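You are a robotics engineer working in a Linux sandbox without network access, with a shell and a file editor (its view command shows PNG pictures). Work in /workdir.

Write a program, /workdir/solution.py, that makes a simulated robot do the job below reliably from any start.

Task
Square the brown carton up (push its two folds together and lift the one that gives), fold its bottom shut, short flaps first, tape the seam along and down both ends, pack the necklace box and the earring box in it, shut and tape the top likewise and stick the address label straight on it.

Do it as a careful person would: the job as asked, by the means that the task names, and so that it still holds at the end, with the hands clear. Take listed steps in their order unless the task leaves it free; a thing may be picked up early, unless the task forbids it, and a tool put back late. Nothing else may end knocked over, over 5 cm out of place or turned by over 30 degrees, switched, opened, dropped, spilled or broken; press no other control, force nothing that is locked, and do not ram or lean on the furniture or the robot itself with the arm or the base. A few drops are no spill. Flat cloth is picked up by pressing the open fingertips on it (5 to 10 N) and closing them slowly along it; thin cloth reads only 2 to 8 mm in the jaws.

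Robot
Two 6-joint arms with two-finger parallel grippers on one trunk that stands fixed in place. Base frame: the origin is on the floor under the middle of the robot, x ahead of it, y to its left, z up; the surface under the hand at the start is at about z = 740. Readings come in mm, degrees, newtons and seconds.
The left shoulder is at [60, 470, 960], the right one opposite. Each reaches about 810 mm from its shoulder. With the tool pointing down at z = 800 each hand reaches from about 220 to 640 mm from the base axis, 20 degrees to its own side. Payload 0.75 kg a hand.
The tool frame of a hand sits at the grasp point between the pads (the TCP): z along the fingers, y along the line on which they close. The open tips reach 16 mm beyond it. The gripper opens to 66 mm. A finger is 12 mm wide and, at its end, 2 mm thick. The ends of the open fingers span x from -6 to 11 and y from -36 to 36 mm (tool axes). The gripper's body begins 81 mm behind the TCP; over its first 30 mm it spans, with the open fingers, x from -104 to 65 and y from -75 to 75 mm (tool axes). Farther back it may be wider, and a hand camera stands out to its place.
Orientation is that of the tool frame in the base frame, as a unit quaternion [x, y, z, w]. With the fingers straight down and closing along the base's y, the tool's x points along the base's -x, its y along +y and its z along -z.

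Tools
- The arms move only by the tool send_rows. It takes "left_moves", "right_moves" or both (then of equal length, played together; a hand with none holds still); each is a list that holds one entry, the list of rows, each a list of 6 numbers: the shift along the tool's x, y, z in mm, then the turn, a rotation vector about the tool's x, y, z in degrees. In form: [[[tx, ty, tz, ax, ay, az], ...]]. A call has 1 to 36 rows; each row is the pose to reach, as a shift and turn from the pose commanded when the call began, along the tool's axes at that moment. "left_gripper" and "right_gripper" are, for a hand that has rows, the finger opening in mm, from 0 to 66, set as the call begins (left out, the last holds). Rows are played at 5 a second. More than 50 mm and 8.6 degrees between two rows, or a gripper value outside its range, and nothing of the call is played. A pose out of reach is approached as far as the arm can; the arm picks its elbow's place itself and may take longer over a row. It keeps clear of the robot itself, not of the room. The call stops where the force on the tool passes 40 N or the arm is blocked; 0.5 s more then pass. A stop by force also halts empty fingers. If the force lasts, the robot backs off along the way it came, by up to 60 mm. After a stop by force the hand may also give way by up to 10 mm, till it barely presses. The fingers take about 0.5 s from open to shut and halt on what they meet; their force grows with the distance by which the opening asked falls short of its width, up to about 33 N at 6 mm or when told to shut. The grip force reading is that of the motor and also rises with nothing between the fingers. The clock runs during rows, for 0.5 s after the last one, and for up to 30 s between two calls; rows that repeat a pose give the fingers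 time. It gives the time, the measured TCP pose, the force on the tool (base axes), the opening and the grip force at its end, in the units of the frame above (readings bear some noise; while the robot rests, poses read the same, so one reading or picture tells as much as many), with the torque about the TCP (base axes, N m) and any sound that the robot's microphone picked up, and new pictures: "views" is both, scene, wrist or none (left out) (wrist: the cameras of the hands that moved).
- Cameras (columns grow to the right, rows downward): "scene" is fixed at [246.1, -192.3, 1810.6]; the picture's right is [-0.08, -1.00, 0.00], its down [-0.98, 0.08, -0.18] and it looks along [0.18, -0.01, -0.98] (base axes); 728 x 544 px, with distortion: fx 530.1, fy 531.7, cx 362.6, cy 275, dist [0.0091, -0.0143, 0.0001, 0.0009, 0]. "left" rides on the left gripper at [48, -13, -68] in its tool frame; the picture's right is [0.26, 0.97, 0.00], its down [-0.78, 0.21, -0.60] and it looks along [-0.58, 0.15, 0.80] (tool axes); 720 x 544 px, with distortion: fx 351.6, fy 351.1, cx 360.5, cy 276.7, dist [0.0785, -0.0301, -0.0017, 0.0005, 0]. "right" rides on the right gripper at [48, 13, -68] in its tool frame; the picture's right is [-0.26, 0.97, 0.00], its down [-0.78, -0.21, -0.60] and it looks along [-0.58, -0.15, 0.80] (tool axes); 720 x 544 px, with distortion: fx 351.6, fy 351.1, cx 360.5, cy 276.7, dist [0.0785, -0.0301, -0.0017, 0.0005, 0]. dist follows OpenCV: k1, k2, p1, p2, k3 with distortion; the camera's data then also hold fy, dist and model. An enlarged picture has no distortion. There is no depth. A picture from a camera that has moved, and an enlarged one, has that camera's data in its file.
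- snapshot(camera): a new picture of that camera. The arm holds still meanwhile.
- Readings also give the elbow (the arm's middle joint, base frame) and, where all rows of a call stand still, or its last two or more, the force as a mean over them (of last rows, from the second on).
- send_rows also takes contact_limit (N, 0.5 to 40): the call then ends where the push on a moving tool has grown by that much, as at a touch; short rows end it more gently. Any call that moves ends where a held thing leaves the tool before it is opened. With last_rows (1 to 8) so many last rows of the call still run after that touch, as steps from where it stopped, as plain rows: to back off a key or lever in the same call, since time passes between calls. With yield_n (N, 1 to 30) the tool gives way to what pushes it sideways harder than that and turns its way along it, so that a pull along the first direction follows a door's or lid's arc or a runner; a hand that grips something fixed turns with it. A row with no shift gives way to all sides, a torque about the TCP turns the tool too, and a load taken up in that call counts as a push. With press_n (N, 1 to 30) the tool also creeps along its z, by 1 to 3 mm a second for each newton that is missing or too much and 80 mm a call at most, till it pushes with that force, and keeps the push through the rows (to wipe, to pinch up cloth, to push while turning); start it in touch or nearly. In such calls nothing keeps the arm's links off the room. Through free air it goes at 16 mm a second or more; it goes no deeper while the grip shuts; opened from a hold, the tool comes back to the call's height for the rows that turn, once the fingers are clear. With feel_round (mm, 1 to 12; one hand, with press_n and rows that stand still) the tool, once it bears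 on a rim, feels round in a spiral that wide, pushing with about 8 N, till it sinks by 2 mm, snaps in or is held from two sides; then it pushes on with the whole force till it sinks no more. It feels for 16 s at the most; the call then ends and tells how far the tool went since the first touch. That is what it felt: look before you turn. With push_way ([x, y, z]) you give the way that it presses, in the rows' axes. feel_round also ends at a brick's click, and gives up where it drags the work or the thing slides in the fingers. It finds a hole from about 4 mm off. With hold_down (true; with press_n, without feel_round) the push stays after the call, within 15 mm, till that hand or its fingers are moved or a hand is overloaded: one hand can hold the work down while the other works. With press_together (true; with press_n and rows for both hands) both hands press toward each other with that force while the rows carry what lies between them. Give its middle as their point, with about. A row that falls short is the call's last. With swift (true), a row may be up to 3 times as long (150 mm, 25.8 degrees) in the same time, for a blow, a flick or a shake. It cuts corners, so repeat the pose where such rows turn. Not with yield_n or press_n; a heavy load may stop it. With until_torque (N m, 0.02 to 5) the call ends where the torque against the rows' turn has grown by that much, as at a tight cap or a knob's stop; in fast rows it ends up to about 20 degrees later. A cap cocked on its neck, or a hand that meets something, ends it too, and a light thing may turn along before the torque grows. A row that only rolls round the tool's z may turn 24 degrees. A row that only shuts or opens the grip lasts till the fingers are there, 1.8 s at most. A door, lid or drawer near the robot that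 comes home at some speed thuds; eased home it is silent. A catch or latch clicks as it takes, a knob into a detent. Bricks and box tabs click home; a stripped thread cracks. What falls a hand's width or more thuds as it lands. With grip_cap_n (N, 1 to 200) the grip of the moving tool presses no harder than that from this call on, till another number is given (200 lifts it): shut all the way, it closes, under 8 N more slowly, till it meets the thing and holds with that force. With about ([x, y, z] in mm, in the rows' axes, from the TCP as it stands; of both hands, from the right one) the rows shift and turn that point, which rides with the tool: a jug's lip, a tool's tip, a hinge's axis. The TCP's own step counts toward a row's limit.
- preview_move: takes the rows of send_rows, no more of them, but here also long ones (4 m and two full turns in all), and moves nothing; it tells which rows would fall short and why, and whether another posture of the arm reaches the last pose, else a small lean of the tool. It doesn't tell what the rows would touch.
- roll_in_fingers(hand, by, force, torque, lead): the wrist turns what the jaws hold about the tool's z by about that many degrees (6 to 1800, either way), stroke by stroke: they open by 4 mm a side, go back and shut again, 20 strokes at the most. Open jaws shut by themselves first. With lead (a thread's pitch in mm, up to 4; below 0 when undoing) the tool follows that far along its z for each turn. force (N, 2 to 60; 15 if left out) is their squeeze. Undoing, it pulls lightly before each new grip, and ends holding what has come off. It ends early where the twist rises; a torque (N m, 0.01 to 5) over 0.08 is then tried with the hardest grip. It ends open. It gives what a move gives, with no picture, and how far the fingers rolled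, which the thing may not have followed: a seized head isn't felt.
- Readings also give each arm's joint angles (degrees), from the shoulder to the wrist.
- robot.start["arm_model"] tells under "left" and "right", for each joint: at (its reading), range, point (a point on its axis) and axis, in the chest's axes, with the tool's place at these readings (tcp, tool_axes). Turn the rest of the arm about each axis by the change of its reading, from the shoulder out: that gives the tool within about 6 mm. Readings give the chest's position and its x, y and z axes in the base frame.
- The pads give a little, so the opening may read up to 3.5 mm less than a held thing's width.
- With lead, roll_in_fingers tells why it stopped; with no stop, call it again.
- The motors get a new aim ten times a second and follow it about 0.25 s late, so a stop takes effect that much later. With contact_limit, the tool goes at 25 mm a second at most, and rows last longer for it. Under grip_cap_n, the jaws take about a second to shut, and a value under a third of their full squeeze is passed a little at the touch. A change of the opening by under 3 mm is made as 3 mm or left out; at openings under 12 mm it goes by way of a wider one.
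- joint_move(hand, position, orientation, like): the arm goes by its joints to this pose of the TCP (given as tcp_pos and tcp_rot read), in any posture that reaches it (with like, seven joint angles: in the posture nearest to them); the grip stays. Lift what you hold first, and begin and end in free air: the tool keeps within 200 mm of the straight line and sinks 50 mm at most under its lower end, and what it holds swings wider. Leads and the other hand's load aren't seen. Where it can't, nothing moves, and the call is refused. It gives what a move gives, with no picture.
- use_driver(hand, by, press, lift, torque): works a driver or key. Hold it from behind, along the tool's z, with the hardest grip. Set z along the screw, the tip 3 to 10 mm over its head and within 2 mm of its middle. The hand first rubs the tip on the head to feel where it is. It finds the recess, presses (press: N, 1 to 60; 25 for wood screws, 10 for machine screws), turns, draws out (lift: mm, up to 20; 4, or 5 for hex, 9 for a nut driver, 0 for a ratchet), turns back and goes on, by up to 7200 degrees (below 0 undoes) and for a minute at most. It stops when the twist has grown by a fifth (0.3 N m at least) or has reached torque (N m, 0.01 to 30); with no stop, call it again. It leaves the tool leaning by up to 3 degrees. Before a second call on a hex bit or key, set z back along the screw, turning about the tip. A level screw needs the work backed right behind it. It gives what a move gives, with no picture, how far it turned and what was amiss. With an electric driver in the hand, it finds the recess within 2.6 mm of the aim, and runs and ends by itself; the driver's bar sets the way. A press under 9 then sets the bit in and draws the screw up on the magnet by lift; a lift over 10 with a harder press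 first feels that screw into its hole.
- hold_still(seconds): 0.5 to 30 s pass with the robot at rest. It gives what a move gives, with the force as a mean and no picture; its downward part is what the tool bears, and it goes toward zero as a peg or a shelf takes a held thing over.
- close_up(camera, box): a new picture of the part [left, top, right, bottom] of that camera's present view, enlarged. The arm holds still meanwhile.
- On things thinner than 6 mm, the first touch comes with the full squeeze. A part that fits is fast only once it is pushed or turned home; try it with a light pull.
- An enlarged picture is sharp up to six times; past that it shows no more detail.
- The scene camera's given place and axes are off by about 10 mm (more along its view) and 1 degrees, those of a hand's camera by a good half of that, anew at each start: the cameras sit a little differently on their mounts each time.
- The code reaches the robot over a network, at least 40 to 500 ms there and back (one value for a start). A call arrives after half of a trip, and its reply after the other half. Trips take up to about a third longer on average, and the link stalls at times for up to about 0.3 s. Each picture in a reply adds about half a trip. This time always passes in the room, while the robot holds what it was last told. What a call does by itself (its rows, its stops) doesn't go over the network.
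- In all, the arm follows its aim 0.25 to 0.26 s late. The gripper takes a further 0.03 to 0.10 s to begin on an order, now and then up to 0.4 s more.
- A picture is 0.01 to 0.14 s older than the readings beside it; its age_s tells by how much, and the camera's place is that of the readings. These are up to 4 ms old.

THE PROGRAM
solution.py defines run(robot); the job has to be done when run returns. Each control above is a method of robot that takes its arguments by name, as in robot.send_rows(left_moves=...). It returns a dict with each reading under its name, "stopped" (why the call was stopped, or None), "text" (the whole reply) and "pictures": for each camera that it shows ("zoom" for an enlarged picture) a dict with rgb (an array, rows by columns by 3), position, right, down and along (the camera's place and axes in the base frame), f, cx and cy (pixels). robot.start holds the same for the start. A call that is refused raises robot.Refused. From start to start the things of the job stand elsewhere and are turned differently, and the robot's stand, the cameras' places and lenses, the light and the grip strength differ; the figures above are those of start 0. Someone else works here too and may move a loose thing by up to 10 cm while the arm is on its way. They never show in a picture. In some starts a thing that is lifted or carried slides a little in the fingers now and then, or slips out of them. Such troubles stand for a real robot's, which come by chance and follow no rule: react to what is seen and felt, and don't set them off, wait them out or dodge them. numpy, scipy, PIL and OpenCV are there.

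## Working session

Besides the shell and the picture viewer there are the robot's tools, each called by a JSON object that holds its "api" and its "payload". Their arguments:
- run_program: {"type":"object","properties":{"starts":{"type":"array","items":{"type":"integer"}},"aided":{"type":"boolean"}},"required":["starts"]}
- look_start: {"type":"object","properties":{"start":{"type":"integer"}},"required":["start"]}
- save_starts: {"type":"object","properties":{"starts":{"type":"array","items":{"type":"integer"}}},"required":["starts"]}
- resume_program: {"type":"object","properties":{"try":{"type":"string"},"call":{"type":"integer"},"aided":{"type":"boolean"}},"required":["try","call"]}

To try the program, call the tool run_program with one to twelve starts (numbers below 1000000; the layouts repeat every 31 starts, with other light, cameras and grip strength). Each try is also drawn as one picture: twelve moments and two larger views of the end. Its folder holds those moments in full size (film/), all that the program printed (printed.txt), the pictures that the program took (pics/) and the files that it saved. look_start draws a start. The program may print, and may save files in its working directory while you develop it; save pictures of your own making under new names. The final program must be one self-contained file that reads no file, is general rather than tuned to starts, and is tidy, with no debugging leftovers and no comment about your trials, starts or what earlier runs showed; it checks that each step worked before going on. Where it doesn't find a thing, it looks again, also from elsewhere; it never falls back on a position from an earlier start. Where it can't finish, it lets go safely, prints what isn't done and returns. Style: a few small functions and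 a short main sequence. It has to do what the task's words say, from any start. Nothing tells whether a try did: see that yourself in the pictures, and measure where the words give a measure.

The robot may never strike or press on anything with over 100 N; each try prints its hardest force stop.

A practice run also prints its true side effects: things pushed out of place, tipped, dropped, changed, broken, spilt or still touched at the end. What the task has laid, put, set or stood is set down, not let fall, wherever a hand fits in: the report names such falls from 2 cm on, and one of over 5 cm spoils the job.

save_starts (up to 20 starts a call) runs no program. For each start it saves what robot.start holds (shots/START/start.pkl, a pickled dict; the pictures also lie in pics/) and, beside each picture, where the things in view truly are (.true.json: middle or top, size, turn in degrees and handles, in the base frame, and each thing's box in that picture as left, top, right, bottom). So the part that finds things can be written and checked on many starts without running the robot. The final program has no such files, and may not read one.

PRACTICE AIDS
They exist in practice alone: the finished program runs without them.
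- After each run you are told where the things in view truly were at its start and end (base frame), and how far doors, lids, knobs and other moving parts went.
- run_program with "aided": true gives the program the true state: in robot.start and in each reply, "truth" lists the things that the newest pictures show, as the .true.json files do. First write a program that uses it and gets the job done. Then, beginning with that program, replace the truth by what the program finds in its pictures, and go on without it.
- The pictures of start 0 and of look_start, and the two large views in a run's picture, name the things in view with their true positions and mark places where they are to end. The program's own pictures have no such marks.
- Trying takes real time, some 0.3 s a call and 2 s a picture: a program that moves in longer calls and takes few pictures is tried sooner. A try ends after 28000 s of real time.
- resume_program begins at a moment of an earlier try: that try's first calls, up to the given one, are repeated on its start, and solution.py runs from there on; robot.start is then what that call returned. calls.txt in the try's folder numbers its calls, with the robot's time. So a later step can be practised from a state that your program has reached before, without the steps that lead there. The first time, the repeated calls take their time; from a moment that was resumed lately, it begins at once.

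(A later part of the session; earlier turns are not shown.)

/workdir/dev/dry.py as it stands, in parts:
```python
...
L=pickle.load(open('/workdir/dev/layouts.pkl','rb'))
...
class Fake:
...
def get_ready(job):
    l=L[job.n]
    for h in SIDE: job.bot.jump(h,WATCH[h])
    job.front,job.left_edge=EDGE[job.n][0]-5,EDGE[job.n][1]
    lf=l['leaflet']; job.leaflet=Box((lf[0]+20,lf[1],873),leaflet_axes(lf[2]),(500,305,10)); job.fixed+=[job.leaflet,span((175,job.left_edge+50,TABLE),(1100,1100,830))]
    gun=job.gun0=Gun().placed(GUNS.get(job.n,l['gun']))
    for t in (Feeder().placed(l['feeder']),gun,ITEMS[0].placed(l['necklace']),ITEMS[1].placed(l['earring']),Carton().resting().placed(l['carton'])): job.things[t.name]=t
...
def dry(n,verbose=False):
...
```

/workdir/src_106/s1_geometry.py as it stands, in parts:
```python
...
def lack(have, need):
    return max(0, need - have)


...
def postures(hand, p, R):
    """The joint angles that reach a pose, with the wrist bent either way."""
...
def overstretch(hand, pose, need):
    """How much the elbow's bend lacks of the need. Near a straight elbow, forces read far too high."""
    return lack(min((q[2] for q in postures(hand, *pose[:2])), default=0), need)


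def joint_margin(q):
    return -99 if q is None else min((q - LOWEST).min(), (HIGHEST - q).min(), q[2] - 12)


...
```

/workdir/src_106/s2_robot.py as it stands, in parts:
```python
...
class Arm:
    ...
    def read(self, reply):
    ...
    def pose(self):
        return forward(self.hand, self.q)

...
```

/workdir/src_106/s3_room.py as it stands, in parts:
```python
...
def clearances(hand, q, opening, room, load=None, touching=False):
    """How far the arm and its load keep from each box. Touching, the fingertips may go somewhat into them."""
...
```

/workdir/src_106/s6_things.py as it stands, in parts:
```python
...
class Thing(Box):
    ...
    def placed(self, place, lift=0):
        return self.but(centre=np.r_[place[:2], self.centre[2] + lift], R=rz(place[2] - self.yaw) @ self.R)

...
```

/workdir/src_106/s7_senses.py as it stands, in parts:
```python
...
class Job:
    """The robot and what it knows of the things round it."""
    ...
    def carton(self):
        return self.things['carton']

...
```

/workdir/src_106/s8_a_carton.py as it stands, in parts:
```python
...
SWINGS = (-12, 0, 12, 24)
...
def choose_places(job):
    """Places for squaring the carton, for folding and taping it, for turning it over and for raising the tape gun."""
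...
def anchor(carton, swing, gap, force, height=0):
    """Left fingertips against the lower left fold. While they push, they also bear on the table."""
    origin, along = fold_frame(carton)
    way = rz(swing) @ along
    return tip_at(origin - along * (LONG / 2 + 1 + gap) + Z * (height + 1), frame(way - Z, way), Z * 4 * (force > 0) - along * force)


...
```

View /workdir/pics/a.png

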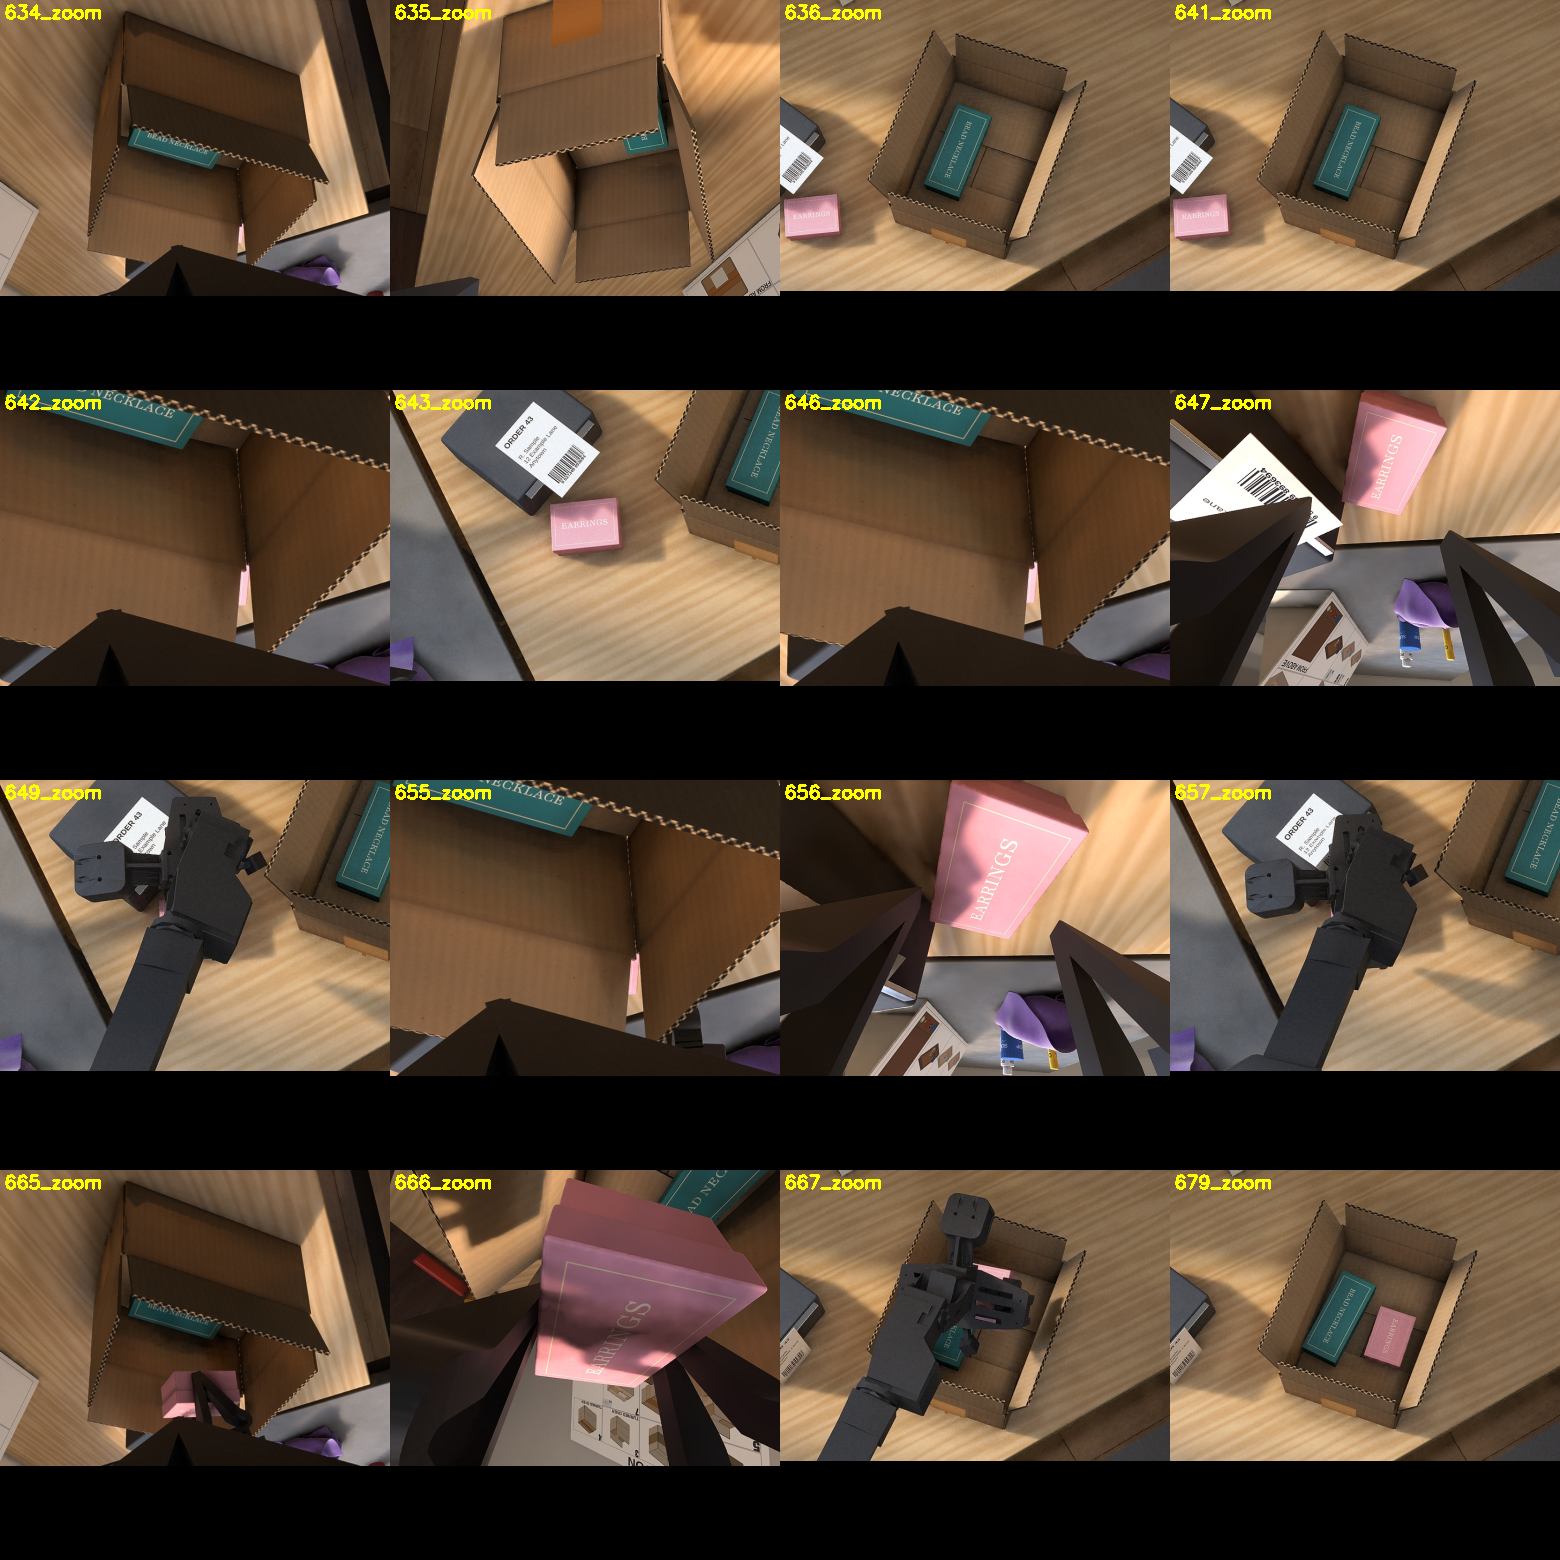

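```bash
cd /workdir && cat dev/dry.py dev/ed.py; sed -n '150,232p' runs/107_start83/calls.txt | awk '{printf "%s:%s:%s ", $1,$2,substr($4,1,4)}'; ls runs | tail -60 | tr '\n' ' '
```

```text
import os,sys,glob,pickle,time,traceback
for f in sorted(glob.glob('/workdir/src/s[0-9]_*.py')): exec(compile(open(f).read(),f,'exec'))
np.set_printoptions(precision=0, suppress=True, linewidth=200)
L=pickle.load(open('/workdir/dev/layouts.pkl','rb'))
EDGE={0:(250,250),1:(250,300),2:(250,300),3:(250,250),4:(250,300),5:(250,300),6:(250,300),7:(200,350),8:(250,300),9:(300,250),10:(300,350),11:(350,350),12:(300,300),13:(300,250),14:(250,300),15:(200,350),16:(300,350),17:(250,300),18:(250,300),19:(300,300),20:(300,250),21:(300,200),22:(250,400),23:(300,250),24:(250,350),25:(250,350),26:(300,250),27:(250,400),28:(250,300),29:(300,400),30:(250,300)}
GUNS={1:(435,-432,17),8:(486,-464,2),23:(569,-560,5),7:(424,-465,16),28:(457,-449,7),17:(483,-457,9),2:(480,-460,5),4:(480,-460,5),5:(470,-460,5),9:(530,-520,5),30:(480,-460,5),15:(440,-450,10),3:(470,-500,10)}
class Fake:
    Refused=OSError
    def __init__(s,n): s.start=pickle.load(open(f'/workdir/shots/{n}/start.pkl','rb'))
def play(self,commands,grips=None,**o):
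    for h,c in commands.items(): a=self.arms[h]; a.q=a.goal; a.command=c[-1]; J.rows+=len(c)/len(commands)
    for h,o in (grips or {}).items():
        fn=sys._getframe(2).f_code.co_name; self.arms[h].opening=o if o else {'pick_item':48,'drag_gun':22,'move_by_flap':3}.get(fn,0)
    J.calls+=1
    if 'roll' in (sys._getframe(3).f_code.co_name,): self.sounds+=['rip']*3
Bot.play=play
def jump(self,hand,q=None): a=self.arms[hand]; a.goal=a.q=a.q if q is None else q; a.command=a.aim
Bot.feel_table=lambda s,h,p: s.go(h,shifted(p,Z*8),shifted(p,Z*-3),shifted(p,Z*8))
Bot.jump=jump; Bot.wait=lambda s,t:None
_order=Arm.order
def order(self,q,load=np.zeros(6)):
    r=_order(self,q,load); J.k+=1
    if J.k%2==0 and J.things:
        fs=[]; f=sys._getframe(1)
        while f: fs.append(f.f_code.co_name); f=f.f_back
        fn=next((n for n in fs if n not in ('order','follow','go','<dictcomp>','<listcomp>','together','roll','dab','swing','settle')),'?')
        if fn!='travel':
            ld=skin(self.cargo()) if self.held else None
            groups={n:t.boxes() for n,t in J.things.items()}; groups['fixed']=J.fixed; groups['mate']=bulk(J.bot.arms[other(self.hand)])
            for n,b in groups.items():
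                if n=='carton' and (fn not in ('tape_far_half','tape_near_half','roll_on_wall','roll_on_top','land_roller','seat_gun','see_gun_seat','park_gun','take_gun','put_gun_down','drag_gun','flip_gun','peel_label','lay_label','press_label','rise','pick_item','set_item_down')): continue
                if n=='mate' and len(sys._getframe(1).f_locals.get('steps') or sys._getframe(2).f_locals.get('steps') or [])>1: continue
                if n in ('necklace box','earring box') and fn=='pick_item' or n=='tape gun' and fn in ('take_gun','put_gun_down','drag_gun','flip_gun','rise'): continue
                c=clearances(self.hand,q,self.opening,b,None if n=='carton' and 'roll' in fs or n=='fixed' and fn in('put_gun_down','take_gun','set_item_down','pick_item') else ld,True).min()
                k=(fn,self.hand[0],n[:6]); J.hits[k]=min(J.hits.get(k,99),c+(5 if fn=='rise' else 0))
        if 'label feeder' in J.things and fn not in ('peel_label',) and not J.label and not isinstance(self.held,Label):
            c=clearances(self.hand,q,self.opening,[J.things['label feeder'].boxes()[1].grown(-8)],skin(self.cargo()) if self.held else None).min()
            k=(fn,self.hand[0],'TAB'); J.hits[k]=min(J.hits.get(k,99),c)
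    return r
Arm.order=order
def measure(self,*g):
    r=g[2] if sys._getframe(2).f_code.co_name=='turn_over' else g[0]; self.things[r.name]=r; self.looks+=1; return r
Job.find=lambda s,t: s.measure(t.variants()[0] if sys._getframe(2).f_code.co_name=='flip_gun' else t)
_drag=drag_flat
def drag_flat(job,*a):
    job.hits['sweep',]=clearance(blend(job.carton,job.squaring_place,np.linspace(.1,1,10)),job.room('carton')[len(SURROUNDINGS):]); _drag(job,*a)
_slide=drag_gun
def drag_gun(job,place,*a):
    job.hits['gunsweep',]=min(job.hits.get(('gunsweep',),99),clearance(blend(job.things['tape gun'],place,np.linspace(.1,1,10)),job.room('tape gun')[len(SURROUNDINGS):])); return _slide(job,place,*a)
def fallen(job):
    for pl in ((450,-330,170),(520,-420,-80),(400,-560,100)):
        job.things['tape gun']=Gun().but(R=rx(180)).placed(pl); put_gun_back(job)
if os.environ.get('FLIP'): STEPS[2:]=[('flip',fallen)]
Job.measure=measure
def see_gun_seat(job): pass
def get_ready(job):
    l=L[job.n]
    for h in SIDE: job.bot.jump(h,WATCH[h])
    job.front,job.left_edge=EDGE[job.n][0]-5,EDGE[job.n][1]
    lf=l['leaflet']; job.leaflet=Box((lf[0]+20,lf[1],873),leaflet_axes(lf[2]),(500,305,10)); job.fixed+=[job.leaflet,span((175,job.left_edge+50,TABLE),(1100,1100,830))]
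    gun=job.gun0=Gun().placed(GUNS.get(job.n,l['gun']))
    for t in (Feeder().placed(l['feeder']),gun,ITEMS[0].placed(l['necklace']),ITEMS[1].placed(l['earring']),Carton().resting().placed(l['carton'])): job.things[t.name]=t
STEPS[0]=('look',get_ready)
def find_item(job,item): job.packed.add(item.name)
def is_taped(*a): return True
Bot.view=lambda *a: None
def see_gun_seat(job):
    arm=job.bot.right; arm.held=GUN_HELD
    for tilt in (45,0): roll(job,waiting(job,tilt),turn=3); J.j3=min(getattr(J,'j3',99),arm.q[2])
    if os.environ.get('NOD') and not sys.exc_info()[0]: raise Lost('x')
    if os.environ.get('NOD') and (sys._getframe(1).f_locals.get('friction') or 99)<30: arm.held=Gun().but(centre=PADS + ry(-42) @ [85, 18, 0], R=ry(-42))
_init=Plan.__init__
def init(self,*a,**k):
    _init(self,*a,**k); f=sys._getframe(1)
    while f.f_code.co_name in ('planner','<lambda>','engage','push_plan','fold_plan','<listcomp>'): f=f.f_back
    J.plans.append((f.f_code.co_name,self.hand[0],round(self.score),tuple(x for x in self.key if not isinstance(x,Box))))
Plan.__init__=init
def dry(n,verbose=False):
    global J
    J=Job(Fake(n)); J.n=n; J.k=J.rows=J.calls=J.looks=0; J.hits={}; J.plans=[]; t0=time.time(); out=''
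    for what,step in STEPS[:int(os.environ.get('LAST',99))]:
        try: step(J)
        except Trouble as e:
            tb=[f.name for f in traceback.extract_tb(e.__traceback__)][1:]; out=f'FAIL {what}: {e} {tb[-5:]}'; break
    print(n,'sq',J.squaring_place,'b',J.bottom_place,'top',J.top_place,'t',J.turning_place,'park'*int(J.gun_rest.place[1]!=J.gun0.place[1]),'staged',sum(p[0]=='set_item_down' for p in J.plans),f'{time.time()-t0:.0f}s',out)
    low={}
    for p in J.plans:
        if p[2]<-4: low[p[:2]]=min(low.get(p[:2],0),p[2])
    print('     low',{f'{k[0]}.{k[1]}':v for k,v in low.items()},'hits',{'.'.join(k):round(v) for k,v in J.hits.items() if v<(14 if k[-1]=='TAB' else 3)},'tilts',[p[3] for p in J.plans if p[0]=='best' and p[3][1]])
    if os.environ.get('KEYS'): print('   K',n,round(getattr(J,'j3',0)),[p[2:] for p in J.plans if p[0]==os.environ['KEYS']])
    if verbose:
        print('calls',J.calls,'rows',J.rows,'looks',J.looks)
        for p in J.plans: print('   ',p)
    sys.stdout.flush()
if __name__=='__main__':
    a=sys.argv[1:]; v='-v' in a; ns=[int(x) for x in a if x!='-v'] or range(31)
    if len(ns)>2:
        import multiprocessing as mp
        with mp.Pool(2) as p: p.map(dry,ns,1)
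    else:
        for n in ns: dry(n,v)
def sub(f,*pairs):
    s=open('/workdir/src/'+f.removesuffix('.py')+'.py').read()
    for a,b in zip(pairs[::2],pairs[1::2]):
        assert s.count(a)==1,(f,a,s.count(a)); s=s.replace(a,b)
    open('/workdir/src/'+f.removesuffix('.py')+'.py','w').write(s)
def cut(f,a,b,new):
    s=open('/workdir/src/'+f.removesuffix('.py')+'.py').read(); i=s.index(a); j=s.index(b,i) if b else len(s); open('/workdir/src/'+f.removesuffix('.py')+'.py','w').write(s[:i]+new+s[j:])
150:306.5:send 151:310.4:send 152:312.2:hold 153:312.5:clos 154:313.0:clos 155:320.1:send 156:324.2:send 157:326.0:hold 158:326.3:clos 159:326.8:clos 160:327.3:clos 161:330.8:send 162:332.4:send 163:335.6:send 164:337.4:send 165:339.2:send 166:345.7:send 167:349.8:send 168:351.6:hold 169:351.9:clos 170:352.4:clos 171:354.5:join 172:355.6:join 173:357.4:hold 174:357.7:clos 175:358.2:clos 176:363.5:clos 177:364.1:clos 178:365.7:clos 179:366.2:clos 180:366.6:clos 181:367.9:clos 182:368.4:clos 183:370.3:join 184:371.3:join 185:373.1:hold 186:373.4:clos 187:373.9:clos 188:379.4:clos 189:379.9:clos 190:381.6:clos 191:382.1:clos 192:382.6:clos 193:383.9:clos 194:384.4:clos 195:386.3:join 196:387.4:join 197:389.2:hold 198:389.5:clos 199:390.0:clos 200:395.9:clos 201:396.4:clos 202:398.1:clos 203:398.5:clos 204:399.0:clos 205:400.4:clos 206:400.9:clos 207:402.9:join 208:404.0:join 209:405.8:hold 210:406.1:clos 211:406.6:clos 212:412.2:clos 213:412.8:clos 214:414.4:clos 215:414.9:clos 216:415.4:clos 217:416.7:clos 218:417.1:clos 219:419.1:join 220:420.1:join 221:421.9:hold 222:422.2:clos 223:422.7:clos 224:428.7:clos 225:429.1:clos 226:431.0:clos 227:431.5:clos 228:432.0:clos 229:433.2:clos 230:433.8:clos 231:435.6:join 232:436.8:join 101_start33 101_start34 101_start35 101_start37 101_start38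 101_start39 101_start41 101_start44 101_start45 101_start46 102_start24 103_start18 103_start20 103_start22 103_start23 103_start24 103_start25 103_start26 103_start28 103_start29 103_start30 103_start41 103_start46 104_start18 104_start23 104_start28 104_start30 104_start32 104_start36 104_start40 104_start42 104_start43 104_start47 104_start48 104_start52 105_start52 106_start62 106_start63 106_start64 106_start65 106_start66 106_start67 106_start68 106_start69 106_start70 106_start71 106_start72 106_start73 107_start74 107_start75 107_start76 107_start77 107_start78 107_start79 107_start80 107_start81 107_start82 107_start83 107_start84 107_start85 
```

```bash
cd /workdir && cat src/s8_b_tape.py
```

```text
# ---------------------------------------------------------------- the tape gun

PADS = np.array([4, 0, 8.])
GUN_HELD = Gun().but(centre=PADS + ry(-58) @ [88, 18, 2], R=ry(-58))
HANDLE = 20.3
AXLE = TOP + 12
WALL = END + 12


def gun_way(gun, raised, lean, height=0, spin=0):
    """The right hand on the handle, with the lying gun raised by so many degrees about its roller."""
    level = rz(gun.yaw)
    R = level @ ry(-lean) @ DOWN @ rz(spin)
    return gun.at(148, -18, 0) + level @ ry(raised) @ [-233, 0, 29] - R @ PADS + Z * (height - 29), R


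def drag_gun(job, place, shares=(1,), spins=(0,)):
    """Take the lying gun by its handle and slide it to a place, or a share of the way. Gives it as it then lies."""
    bot = job.bot

    def way(gun, share, spin):
        return [gun_way(step, 0, 0, 0, spin) for step in blend(gun, place, np.linspace(0, share, 4))]

    def planner(gun):
        options = {key: [gun_way(gun, 0, 0, height, key[1]) for height in (100, 35)] + way(gun, *key)
                   for key in itertools.product(shares, spins)}
        return [Plan('right', options, 66, job.room('tape gun'), cost=lambda share, spin: 25 * (1 - share) + spin / 30)]

    gun, plan = engage(job, 'tape gun', planner)
    bot.go('right', *plan.poses[1:3])
    bot.settle('right')
    bot.grip('right', 0)
    bot.grip('right', 0)
    if not 18 < bot.right.opening < 27:
        raise Trouble('the handle is not between the fingers')
    job.gun_home = job.gun_home or gun
    bot.go('right', *way(gun, *plan.key)[1:], speed=12, turn=4)
    job.things['tape gun'], = blend(gun, place, plan.key[:1])
    return job.things['tape gun']


def release_gun(job, gun):
    job.bot.grip('right', 66)
    rise(job.bot, ['right'], 100)
    job.things['tape gun'] = gun
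    job.find(gun)
    job.withdraw()


def move_gun(job, place):
    release_gun(job, drag_gun(job, place, (1, .5, .25), (0, 180)))


def bring_gun(job, place):
    until(job, lambda: near(job.things['tape gun'], place, 25, 12), move_gun, place, tries=5)


def flip_gun(job):
    """Stand a gun that lies on its wrong side up, spin it half round and lay it down again."""
    bring_gun(job, job.raising_place)
    gun = drag_gun(job, job.raising_place)
    steps = ([(15, 20), (30, 45), (42, 48), (62, 28), (62, 28, 30)] + [(62, 0, 60, spin) for spin in range(0, 181, 45)]
             + [(*step, 180) for step in ((62, 28, 30), (62, 28, 0), (38, 24, 0), (13, 10, 0), (0, 0, 0))])
    job.bot.go('right', *(gun_way(gun, *step) for step in steps), speed=10, turn=4)
    release_gun(job, gun.placed(np.r_[gun.at(0, -36, 0)[:2], gun.yaw]))


def hanging(gun):
    """The right hand with the gun hanging upright above where it was raised."""
    return gun_way(gun, 66, 56, 105)[0], gun_way(gun, 0, 32)[1]


def waiting(job, tilt=0):
    """The roller's station while the gun waits, well inside the table's edges. At a tilt its middle stays in place."""
    x, y, _ = job.carton.R.T @ (np.r_[job.raising_place[:2] + [35, 85], TABLE] - job.carton.centre)
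    return x - 170 * sin(tilt), 95 + tilt / 3, tilt, y


def take_gun(job):
    """Stand the gun up on its roller, so that it comes to hang in the fingers at a slant."""
    bot = job.bot
    gun = drag_gun(job, job.raising_place)
    steps = (15, 20), (30, 55), (42, 80), (50, 72), (62, 60), (76, 46)
    bot.go('right', *(gun_way(gun, *step) for step in steps), speed=12, turn=4)
    bot.right.held = GUN_HELD
    del job.things['tape gun']
    bot.go('right', gun_way(gun, 76, 46, 45), hanging(gun), speed=10, turn=3)
    roll(job, waiting(job), turn=3)


def put_gun_down(job):
    bot, gun = job.bot, Gun().placed(job.raising_place)
    bot.go('right', hanging(gun), gun_way(gun, 62, 66, 40), speed=15, turn=3)
    bot.go('right', gun_way(gun, 62, 66), speed=6)
    bot.right.held, job.things['tape gun'] = None, gun
    bot.go('right', *(gun_way(gun, *step) for step in ((50, 72), (38, 66), (26, 45), (13, 20), (0, 0))), speed=10, turn=4)
    bot.go('right', *(gun_way(step, 0, 0) for step in blend(gun, job.gun_rest.place)[1:]), speed=12, turn=4)
    release_gun(job, job.gun_rest)


def see_gun_seat(job):
    """See, at two slants, how the gun has slid and turned in the plane between the fingers. It may be pried out of that a little."""
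    arm, evidences = job.bot.right, []
    for tilt in (45, 0):
        roll(job, waiting(job, tilt), turn=3)
        job.bot.settle('right')
        gun = arm.held.moved(*arm.pose)
        plane = gun.centre, gun.R @ rx(-90)
        evidences += [evidence.seen_from(*plane) for evidence in job.look_at(gun)]
    gun = gun.seen_from(*plane)
    pried = [gun.but(centre=gun.R @ (rz(angle) - np.eye(3)) @ [88, 18, 0], R=gun.R @ rz(angle)) for angle in (-5, -2.5, 0, 2.5, 5)]
    seen = best_fit(evidences, pried, 25, 15)
    quality, share = judge(evidences, seen.sketch(), seen.place)
    if quality < .3 or share < 1:
        raise Lost('the tape gun is not seen in the hand')
    arm.held = gun.placed(seen.place).moved(*plane).seen_from(*arm.pose)


def seat_gun(job):
    """See the waiting gun's seat. If it hangs too crosswise to resist prying, tip the hand till it swings in."""
    arm, axis = job.bot.right, job.carton.R
    job.withdraw()
    for friction in (18, 24, 30, None):
        see_gun_seat(job)
        roll(job, waiting(job), turn=3)
        (p, R), slant = arm.aim, np.degrees(np.arccos(arm.held.R[2, 0]))
        if slant < 39.5 or not friction:
            return
        job.bot.go('right', (p, axis @ rx(34 - slant - friction) @ axis.T @ R), (p, R), turn=3)


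def ready_gun(job):
    """Have the gun wait in the hand, with the fingers well on its handle."""
    arm = job.bot.right
    for leeway in (14, 16, 20):
        if not arm.held:
            take_gun(job)
        seat_gun(job)
        along, _, across = arm.held.R.T @ (PADS - arm.held.centre)
        if max(abs(across + 3), -98 - along) < leeway and arm.opening > HANDLE:
            return
        put_gun_down(job)
    raise Trouble('the tape gun does not stay in place in the fingers')


def roller_at(carton, held, x, z, tilt, y=0, force=(0, 0), lean=0):
    """Tool pose and load with the roller's axle at x, z of the carton, pushed back by a force along x and z."""
    G, force = carton.R @ rx(lean) @ ry(tilt) @ np.column_stack([-Z, -X, Y]), carton.R @ [force[0], 0, force[1]]
    grip = held.R.T @ (PADS - held.centre)
    lever = G @ (ROLLER - grip)
    prying = (cross(lever, force) + cross(G @ (held.middle - grip), -Z * held.weight)) @ G[:, 2] / 1000
    R = G @ rz(-4.5 * np.tanh(prying / .9) - .3 * prying) @ held.R.T
    return carton.at(x, y, z) - lever - R @ PADS, R, wrench(force, lever + R @ PADS)


def gun_room(carton, *stations):
    return [box.moved(*roller_at(carton, GUN_HELD, *station)[:2]) for station in stations for box in GUN_HELD.boxes() + GRIPPER]


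def roll(job, *stations, **pace):
    """Take the roller through stations, leaning where the arm's reach asks for it. Gives how often tape came off."""
    bot, before = job.bot, len(job.bot.sounds)

    def reachable(station):
        poses = {lean: roller_at(job.carton, bot.right.held, *station, lean=lean) for lean in (0, 2, 4, 6, 9, 12, -3, -6)}
        return poses[min(poses, key=lambda lean: .8 * abs(lean) + overstretch('right', poses[lean], 52)
                         + 20 * lack(joint_margin(inverse('right', poses[lean], bot.right.goal)), 2))]

    bot.go('right', *map(reachable, stations), **pace)
    return bot.sounds[before:].count('rip')


def park_gun(job):
    """Take the gun from wherever it is at the carton to where it waits."""
    arm, carton = job.bot.right, job.carton
    x, y, z = carton.R.T @ (arm.held.moved(*arm.aim).at(*ROLLER) - carton.centre)
    if x > END and y > -100:
        roll(job, (140, z + 3, 46), (145, 40, 36, -130), speed=10, turn=3)
    elif x < END:
        roll(job, (x - 12 * (x < -END), 90, 12, y), speed=10, turn=3)
    roll(job, waiting(job), speed=12, turn=3)


def roll_on_wall(job, way, heights, tilt):
    """Run the roller along a short wall till the tape is heard to come off, each time harder and on another track."""
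    heard, (first, last) = 0, heights
    for force, y in ((9.5, 3.5), (11, 10), (12.5, -4)):
        push = (way * (force + min(job.retries, 3) * .7), 0)
        heard += roll(job, (way * WALL, first, tilt, y), (way * WALL, first, tilt, y, push), speed=5)
        heard += roll(job, (way * WALL, last, tilt, y, push), (way * (WALL + 2), last, tilt, y), speed=4)
        if heard >= 2:
            return
        roll(job, *((way * (WALL + 14), z, tilt, y) for z in (last, first)), speed=8)
        if job.bot.right.opening < HANDLE:
            raise Trouble('the tape gun has slid in the fingers')


def land_roller(job, x, y, tilt, push):
    """Press the roller on the seam and learn from the arm's give how far the gun stands out of the hand."""
    arm = job.bot.right
    roll(job, (x, AXLE + 8, tilt, y), speed=8)
    for force in (5, push, push, push):
        roll(job, (x, AXLE, tilt, y, (0, force)), speed=5)
        early = arm.pose[0][2] - arm.aim[0][2] - 2
        if abs(early) > 3:
            arm.held = arm.held.moved(arm.held.R[:, 0] * early, np.eye(3))
        elif force == push:
            return
    raise Trouble('the roller does not bear on the seam')


def roll_on_top(job, first, last, tilts):
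    """Run the roller along the seam as on a wall. Its tracks allow for the arm's giving way toward -y."""
    heard = 0
    for force, y in ((10.5, 6.5), (12, 15), (13.5, -3)):
        push = force + min(job.retries, 2)
        land_roller(job, first, y, tilts[0], push)
        heard += roll(job, (last, AXLE, tilts[1], y, (0, push)), speed=5)
        if heard >= (last - first) // 38:
            return
        roll(job, (last, AXLE + 14, tilts[1], y), speed=8)


def tape_far_half(job):
    """With the flaps held at the near end, tape from the middle of the seam on and down the far wall."""
    if not job.carton.shut:
        shut_long_flaps(job)
    hold_flaps(job)
    ready_gun(job)
    roll(job, (50, 100, 20, -90), (15, 95, 25), turn=3)
    roll_on_top(job, 15, 100, (25, 28))
    high = (42, 47, 37)[job.retries % 3]
    roll(job, (102, AXLE + 5, 30), (WALL + 4, AXLE + 3, 42), (WALL + 7, high, 50), speed=6, turn=3)
    roll_on_wall(job, 1, (high, 0), 50)
    park_gun(job)
    job.bot.left.busy = False
    if not leave(job, ['left'], job.carton, job.carton.folded(LONG_FLAPS, 43), height=80).shut:
        raise Trouble('the tape does not hold the flaps')


def steady_plan(job, carton):
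    """The closed left hand on the flap beside the seam, clear of the tape's end and of the gun's way up the near wall."""
    room = job.room() + gun_room(carton, (-140, 0, 0), (-122, 0, 8, 6), (-122, 50, 8, 6))
    options = {(x, y, bearing, dip, turn): [tip_at(carton.at(x, y, TOP + z), aimed(carton.yaw + bearing, dip, turn)) for z in (32, 0)]
               for x in (-50, -37, -25) for y in (25, 40) for bearing in (-50, -65) for dip in (35, 45, 55) for turn in (0, 180)}
    return Plan('left', options, 0, room, cost=lambda *key: (key[1] + overstretch('left', options[key][1], 62)) / 2)


def tape_near_half(job):
    """Tape up the near wall and along the seam, onto the first piece."""
    bot = job.bot
    ready_gun(job)
    carton, plan = engage(job, 'carton', lambda carton: [steady_plan(job, carton)])
    bot.go('left', plan.poses[1], speed=6)
    bear_down(job, 'left', 20)
    bot.left.busy = True
    roll(job, (-30, 90, 0, -140), (-155, 70, 0, -60), (-150, 5, 0), turn=3)
    bot.settle('right')
    roll_on_wall(job, -1, (2, 53), 2)
    roll(job, (-134, 55, 2), speed=4)
    bot.left.busy = False
    bot.go('left', plan.poses[0], shifted(plan.poses[0], carton.R @ [-30, 110, 40]), speed=12)
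    roll(job, (-135, 100, 8), speed=10)
    job.withdraw()
    with suppress(Lost):
        job.measure(carton)
    roll(job, (-88, 100, 10), speed=10)
    bot.settle('right')
    roll_on_top(job, -88, 30, (10, 15))
    park_gun(job)


def is_taped(carton, views, middle, along):
    """Whether tape is seen all along a stretch of the seam, given by its middle and half its run in the carton's frame."""
    points = carton.centre + (middle + np.multiply.outer(np.linspace(-1, 1, 9), along)[:, None]
                              + np.multiply.outer([-52, -44, 44, 52, -13, 13], Y)) @ carton.R.T

    def rows(view):
        warmth = np.log(view.sample(points, cv2.GaussianBlur(view.rgb, (0, 0), 1)) + 15.) @ [1, 0, -1]
        in_view = view.sample(points, (~covered(view)).astype(np.uint8)).all(1)
        return in_view & (warmth[:, 4:].min(1) > np.median(warmth[:, :4], 1) + .2)

    return np.any([rows(view) for view in views], 0).all()


def bare_ends(job):
    """The halves of the seam, 1 the far and -1 the near one, that lack tape on top or down their wall."""
    carton, bare = job.carton, []
    if not carton.shut:
        return [1, -1]
    job.withdraw()
    views = [job.bot.view(camera) for camera in ('scene', *SIDE)]
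    for way, hand in ((1, 'right'), (-1, 'left')):
        wall = np.array([way * END, 0, 28])
        job.peer(hand, carton.at(*wall), [carton.at(*wall) + rz(turn) @ carton.R @ X * way * 230 + Z * 220 for turn in (0, -20, -35, -50, -65)])
        views.append(job.bot.view(hand))
        if not (is_taped(carton, views, np.array([way * 48 + 10, 0, TOP]), X * (48 - way * 10)) and is_taped(carton, views[-1:], wall, Z * 16)):
            bare.append(way)
    job.withdraw()
    return bare


# ---------------------------------------------------------------- the label

def label_grip(label, bearing, dip, turn, gap=0, height=0):
    """The left fingers above and below the free end of a label that lies level."""
    R = label.R @ ry(dip) @ aimed(bearing, 0, turn)
    return tip_at(label.at(-35, -bearing * .3, height) - R[:, 2] * gap, R)


def label_place(carton):
    return Label(carton.at(0, 36.5, TOP), carton.R)


def laying_plan(job, carton, bearing, turn):
    poses = [label_grip(label_place(carton), bearing, 24, turn, 0, height) for height in (74, 38, 18, 8)]
    return Plan('left', {(): poses}, 0, job.room('carton') + carton.boxes())


def peeling_plan(job, feeder, carton):
    def cost(bearing, turn):
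        with suppress(NoWay):
            return lack(laying_plan(job, carton, bearing, turn).score, 5) + abs(bearing + 30) / 5
        return np.inf

    options = {key: [label_grip(feeder, key[0], 15, key[1], *back) for back in ((40, 0), (0, 0), (0, 15), (10, 60))]
               for key in itertools.product((-45, -30, -15, 0, 15), (90, -90))}
    solid = carton.but(half=np.array([END, WIDE / 2 + CARD, TOP]) + 5)
    return Plan('left', options, 30, job.room('label feeder', 'carton') + [feeder.boxes()[0], solid], cost=cost)


def labelling_place(job):
    """Where the carton leaves the left hand room at the feeder and is still within its reach."""
    def cost(place):
        with suppress(NoWay):
            return lack(peeling_plan(job, job.things['label feeder'], job.carton.placed(place)).score, 2) + lack(place[0], job.front + 60)
        return 99

    x, y, yaw = here = job.carton.place
    return cheapest(cost, here, (.04, .04, .1), x + np.arange(-60, 21, 20), y + np.arange(-100, 1, 20), yaw + np.array([-15, 0]))


def peel_label(job):
    bot = job.bot
    feeder, plan = engage(job, 'label feeder', lambda feeder: [peeling_plan(job, feeder, job.carton)])
    bot.go('left', plan.poses[1], speed=6)
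    bot.settle('left', .8)
    bot.grip('left', 0)
    bot.left.held, job.label_hold = Label(feeder.centre, feeder.R).seen_from(*bot.left.pose), plan.key
    bot.go('left', plan.poses[2], speed=4)
    bot.go('left', plan.poses[3], speed=8)


def dab_plan(job, label, xs, room):
    return Plan('right', {key: [tip_at(label.at(x, 0, z), aimed(*key)) for x, z in [(xs[0], 33)] + [(x, 3) for x in xs]]
                          for key in itertools.product((20, 40, 60, 80), (60, 70, 80), (0, 90, 180, -90))}, 0, room)


def dab(job, label, plan, x, *stages):
    job.bot.go('right', *(tip_at(label.at(x, 0, z), aimed(*plan.key), Z * force) for z, force in stages), speed=7)


def lay_label(job):
    """Hold the label over its flap, dab its far end down and let go of it."""
    bot, (bearing, turn) = job.bot, job.label_hold
    carton, plan = engage(job, 'carton', lambda carton: [laying_plan(job, carton, bearing, turn)])
    for pose in plan.poses[1:]:
        bot.go('left', pose, speed=5)
        bot.settle('left')
    label, bot.left.held = label_place(carton), None
    job.label = label
    dabs = dab_plan(job, label, [30], job.room() + bulk(bot.left))
    travel(bot, 'right', dabs.joints[0], job.room(), 0)
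    dab(job, label, dabs, 30, (5, 0), (0, 6))
    bot.grip('left', 10)
    back = -label.R @ rz(bearing) @ X
    bot.go('left', shifted(plan.poses[-1], back * 25), speed=4)
    bot.go('left', shifted(plan.poses[-1], back * 70 + Z * 40), speed=8)
    job.withdraw(['left'])
    dab(job, label, dabs, 30, (33, 0))


def press_label(job):
    """Dab the label down from end to end and see that it lies straight."""
    label, xs = job.label, (38, 15, 0, -14, -28, -38)
    plan = dab_plan(job, label, xs, job.room())
    travel(job.bot, 'right', plan.joints[0], job.room(), 0)
    for x in xs:
        dab(job, label, plan, x, (17, 0), (5, 0), (0, 6), (17, 0))
    carton = leave(job, ['right'], job.carton, height=90)
    job.label = job.measure(label_place(carton))
    if not near(job.label, label_place(carton).place, 30, 8):
        raise Trouble('the label is not straight')
```

```bash
cd /workdir && cat > dev/sq.py <<'E'
import sys; sys.argv=sys.argv[:1]+sys.argv[1:]
exec(open('/workdir/dev/dry.py').read().split("if __name__")[0])
def setup(n):
    global J
    J=Job(Fake(n)); J.n=n; J.k=J.rows=J.calls=J.looks=0; J.hits={}; J.plans=[]; get_ready(J); choose_places(J); return J
def left_score(job,carton,swings=SWINGS):
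    room=job.room('carton','necklace box','earring box','tape gun')
    def strain(pose): return overstretch('left', pose, 52) + 5 * lack(max(map(joint_margin, postures('left', *pose[:2])), default=0), 2.5)
    out=[]
    for s in swings:
        ps=[anchor(carton,s,20,0,50),anchor(carton,s,9,0)]; qs=[postures('left',*p[:2]) for p in ps+[anchor(carton,s,0,0)]]
        if not all(qs): out.append(f'{s}:far'); continue
        out.append(f'{s}:c{min(clearances("left",q[0],0,room,None,True).min() for q in qs[:2]):.0f},j3 {qs[2][0][2]:.0f},m{joint_margin(qs[2][0]):.0f},j5 {qs[2][0][4]:.0f}')
    return out
if __name__=='__main__':
    for n in map(int,sys.argv[1:]):
        j=setup(n); print(n,j.front,'feeder',j.things['label feeder'].place,'flat',j.carton.place,'sq',j.squaring_place,left_score(j,j.carton.placed(j.squaring_place)))
E
python3 dev/sq.py $(seq 0 30); python3 -c "
import pickle;L=pickle.load(open('/workdir/dev/layouts.pkl','rb'));print(L[21])"; grep -n "SURROUNDINGS =" -A3 src/s4_calib.py
```

```text
0 245 feeder [564.  72.  30.] flat [ 386. -230.  -81.] sq [ 465. -280.  -90.] ['-12:c17,j3 41,m-0,j5 51', '0:c17,j3 55,m6,j5 36', '12:c17,j3 63,m10,j5 24', '24:c17,j3 67,m12,j5 13']
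1 245 feeder [578. 132.  25.] flat [ 505. -148.  -79.] sq [ 465. -280.  -90.] ['-12:c17,j3 41,m-0,j5 51', '0:c17,j3 55,m6,j5 36', '12:c17,j3 63,m10,j5 24', '24:c17,j3 67,m12,j5 13']
2 245 feeder [605. 146.  27.] flat [ 450. -171.  -68.] sq [ 465. -190.  -90.] ['-12:c17,j3 71,m9,j5 46', '0:c17,j3 80,m9,j5 35', '12:c17,j3 87,m10,j5 23', '24:c17,j3 91,m17,j5 13']
3 245 feeder [602.  91.  10.] flat [ 490. -189.  -68.] sq [ 465. -280.  -90.] ['-12:c17,j3 41,m-0,j5 51', '0:c17,j3 55,m6,j5 36', '12:c17,j3 63,m10,j5 24', '24:c17,j3 67,m12,j5 13']
4 245 feeder [524. 168.  15.] flat [ 407. -188.  -64.] sq [ 465. -200.  -80.] ['-12:c17,j3 83,m10,j5 33', '0:c17,j3 89,m12,j5 22', '12:c17,j3 92,m22,j5 12', '24:c17,j3 93,m-2,j5 5']
5 245 feeder [482. 121.  -4.] flat [ 473. -186.   -6.] sq [ 465. -280.  -90.] ['-12:c10,j3 41,m-0,j5 51', '0:c9,j3 55,m6,j5 36', '12:c17,j3 63,m10,j5 24', '24:c17,j3 67,m12,j5 13']
6 245 feeder [574. 155.   8.] flat [ 388. -125.  -96.] sq [ 465. -190.  -90.] ['-12:c17,j3 71,m9,j5 46', '0:c17,j3 80,m9,j5 35', '12:c17,j3 87,m10,j5 23', '24:c17,j3 91,m17,j5 13']
7 195 feeder [501. 226. -32.] flat [ 416. -135.  -89.] sq [ 465. -170.  -90.] ['-12:c9,j3 76,m13,j5 46', '0:c16,j3 85,m13,j5 35', '12:c17,j3 91,m16,j5 24', '24:c17,j3 95,m24,j5 15']
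8 245 feeder [477. 121. -24.] flat [ 425. -210.  -93.] sq [ 465. -290.  -90.] ['-12:c13,j3 36,m-3,j5 52', '0:c17,j3 51,m4,j5 37', '12:c17,j3 60,m8,j5 24', '24:c17,j3 64,m10,j5 14']
9 295 feeder [602.  90.  -7.] flat [ 509. -227. -143.] sq [ 465. -280.  -90.] ['-12:c17,j3 41,m-0,j5 51', '0:c17,j3 55,m6,j5 36', '12:c17,j3 63,m10,j5 24', '24:c17,j3 67,m12,j5 13']
10 295 feeder [616. 221. -27.] flat [439. -87. -81.] sq [439. -87. -81.] ['-12:c17,j3 108,m29,j5 37', '0:c17,j3 114,m32,j5 30', '12:c17,j3 118,m33,j5 24', '24:c17,j3 120,m13,j5 21']
11 345 feeder [647. 123.  -5.] flat [ 480. -129.  -85.] sq [ 465. -190.  -90.] ['-12:c17,j3 71,m9,j5 46', '0:c17,j3 80,m9,j5 35', '12:c17,j3 87,m10,j5 23', '24:c17,j3 91,m17,j5 13']
12 295 feeder [605.  92.  -5.] flat [ 468. -198. -117.] sq [ 465. -280.  -90.] ['-12:c17,j3 41,m-0,j5 51', '0:c17,j3 55,m6,j5 36', '12:c17,j3 63,m10,j5 24', '24:c17,j3 67,m12,j5 13']
13 295 feeder [573. 146.   2.] flat [ 431. -233.  -87.] sq [ 450. -200.  -90.] ['-12:c17,j3 73,m9,j5 45', '0:c17,j3 82,m9,j5 33', '12:c17,j3 88,m11,j5 22', '24:c17,j3 92,m20,j5 12']
14 245 feeder [552. 175.  21.] flat [ 420. -103. -120.] sq [ 465. -180.  -90.] ['-12:c17,j3 74,m11,j5 46', '0:c17,j3 83,m11,j5 35', '12:c17,j3 89,m13,j5 24', '24:c17,j3 93,m22,j5 14']
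15 195 feeder [520. 235.   1.] flat [ 392. -141.  -97.] sq [ 465. -190.  -90.] ['-12:c17,j3 71,m9,j5 46', '0:c17,j3 80,m9,j5 35', '12:c17,j3 87,m10,j5 23', '24:c17,j3 91,m17,j5 13']
16 295 feeder [607. 109.  35.] flat [ 435. -148.  -67.] sq [ 465. -200.  -80.] ['-12:c17,j3 83,m10,j5 33', '0:c17,j3 89,m12,j5 22', '12:c17,j3 92,m22,j5 12', '24:c17,j3 93,m-2,j5 5']
17 245 feeder [528. 178.  23.] flat [ 403. -190.  -78.] sq [ 465. -200.  -80.] ['-12:c17,j3 83,m10,j5 33', '0:c17,j3 89,m12,j5 22', '12:c17,j3 92,m22,j5 12', '24:c17,j3 93,m-2,j5 5']
18 245 feeder [552. 115.  14.] flat [ 445. -186.  -77.] sq [ 465. -280.  -90.] ['-12:c17,j3 41,m-0,j5 51', '0:c17,j3 55,m6,j5 36', '12:c17,j3 63,m10,j5 24', '24:c17,j3 67,m12,j5 13']
19 295 feeder [574. 158.  11.] flat [ 430. -177.  -84.] sq [ 465. -190.  -90.] ['-12:c17,j3 71,m9,j5 46', '0:c17,j3 80,m9,j5 35', '12:c17,j3 87,m10,j5 23', '24:c17,j3 91,m17,j5 13']
20 295 feeder [612. 126.  13.] flat [ 484. -266. -113.] sq [ 465. -200.  -80.] ['-12:c17,j3 83,m10,j5 33', '0:c17,j3 89,m12,j5 22', '12:c17,j3 92,m22,j5 12', '24:c17,j3 93,m-2,j5 5']
21 295 feeder [522. -11. -13.] flat [ 454. -325.  -85.] sq [ 405. -360.  -90.] ['-12:far', '0:c17,j3 38,m-2,j5 36', '12:c17,j3 47,m2,j5 25', '24:c17,j3 49,m3,j5 19']
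22 245 feeder [568. 312. -34.] flat [ 404. -158. -120.] sq [ 465. -190.  -90.] ['-12:c17,j3 71,m9,j5 46', '0:c17,j3 80,m9,j5 35', '12:c17,j3 87,m10,j5 23', '24:c17,j3 91,m17,j5 13']
23 295 feeder [542.  64.  -2.] flat [ 536. -256.  -67.] sq [ 465. -290.  -90.] ['-12:c7,j3 36,m-3,j5 52', '0:c17,j3 51,m4,j5 37', '12:c17,j3 60,m8,j5 24', '24:c17,j3 64,m10,j5 14']
24 245 feeder [543. 224.  14.] flat [434. -80. -68.] sq [ 450. -200.  -90.] ['-12:c17,j3 73,m9,j5 45', '0:c17,j3 82,m9,j5 33', '12:c17,j3 88,m11,j5 22', '24:c17,j3 92,m20,j5 12']
25 245 feeder [551. 129. -12.] flat [ 395. -138.  -68.] sq [ 450. -290.  -90.] ['-12:c17,j3 43,m1,j5 49', '0:c17,j3 56,m7,j5 35', '12:c17,j3 64,m10,j5 22', '24:c17,j3 67,m12,j5 12']
26 295 feeder [573. 122.  14.] flat [ 448. -164.  -71.] sq [ 465. -280.  -90.] ['-12:c17,j3 41,m-0,j5 51', '0:c17,j3 55,m6,j5 36', '12:c17,j3 63,m10,j5 24', '24:c17,j3 67,m12,j5 13']
27 245 feeder [514. 252. -30.] flat [ 425. -141.  -83.] sq [ 425. -141.  -83.] ['-12:c17,j3 100,m26,j5 35', '0:c17,j3 106,m29,j5 27', '12:c17,j3 109,m30,j5 20', '24:c17,j3 111,m11,j5 16']
28 245 feeder [586. 148.  21.] flat [ 417. -152.  -81.] sq [ 450. -200.  -90.] ['-12:c17,j3 73,m9,j5 45', '0:c17,j3 82,m9,j5 33', '12:c17,j3 88,m11,j5 22', '24:c17,j3 92,m20,j5 12']
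29 295 feeder [591. 161.  27.] flat [ 459. -138.  -99.] sq [ 465. -190.  -90.] ['-12:c17,j3 71,m9,j5 46', '0:c17,j3 80,m9,j5 35', '12:c17,j3 87,m10,j5 23', '24:c17,j3 91,m17,j5 13']
30 245 feeder [538. 160.   0.] flat [ 436. -195.  -80.] sq [ 436. -195.  -80.] ['-12:c17,j3 90,m17,j5 31', '0:c17,j3 95,m23,j5 21', '12:c17,j3 98,m26,j5 12', '24:c17,j3 99,m7,j5 8']
{'front': np.int64(292), 'left': np.int64(211), 'gun': array([ 546.2       , -567.45714286,    4.09050153]), 'leaflet': array([ 802.97142857, -229.14285714,   -7.62072844]), 'carton': array([ 453.53668071, -324.71460236,  -85.        ]), 'necklace': array([397., -26., 163.]), 'earring': array([521., 131., 256.]), 'feeder': array([522., -11., -13.])}
9:SURROUNDINGS = [PLATFORM, span((175, -900, 640), (1100, 1100, TABLE)), span((745, -900, TABLE), (1100, 1100, 860))]
10-ARM_SPREAD = [8, 8, 8, .5, .5] + [1, .6, .6, 2, 2, 3] + [1, 4, .7, .3, .3]
11-ERROR_SPREAD = np.array(ARM_SPREAD * 2 + [15, 15, 15, 1.2, 1.2, 1.2] + [150, 15, .05])
12-
```

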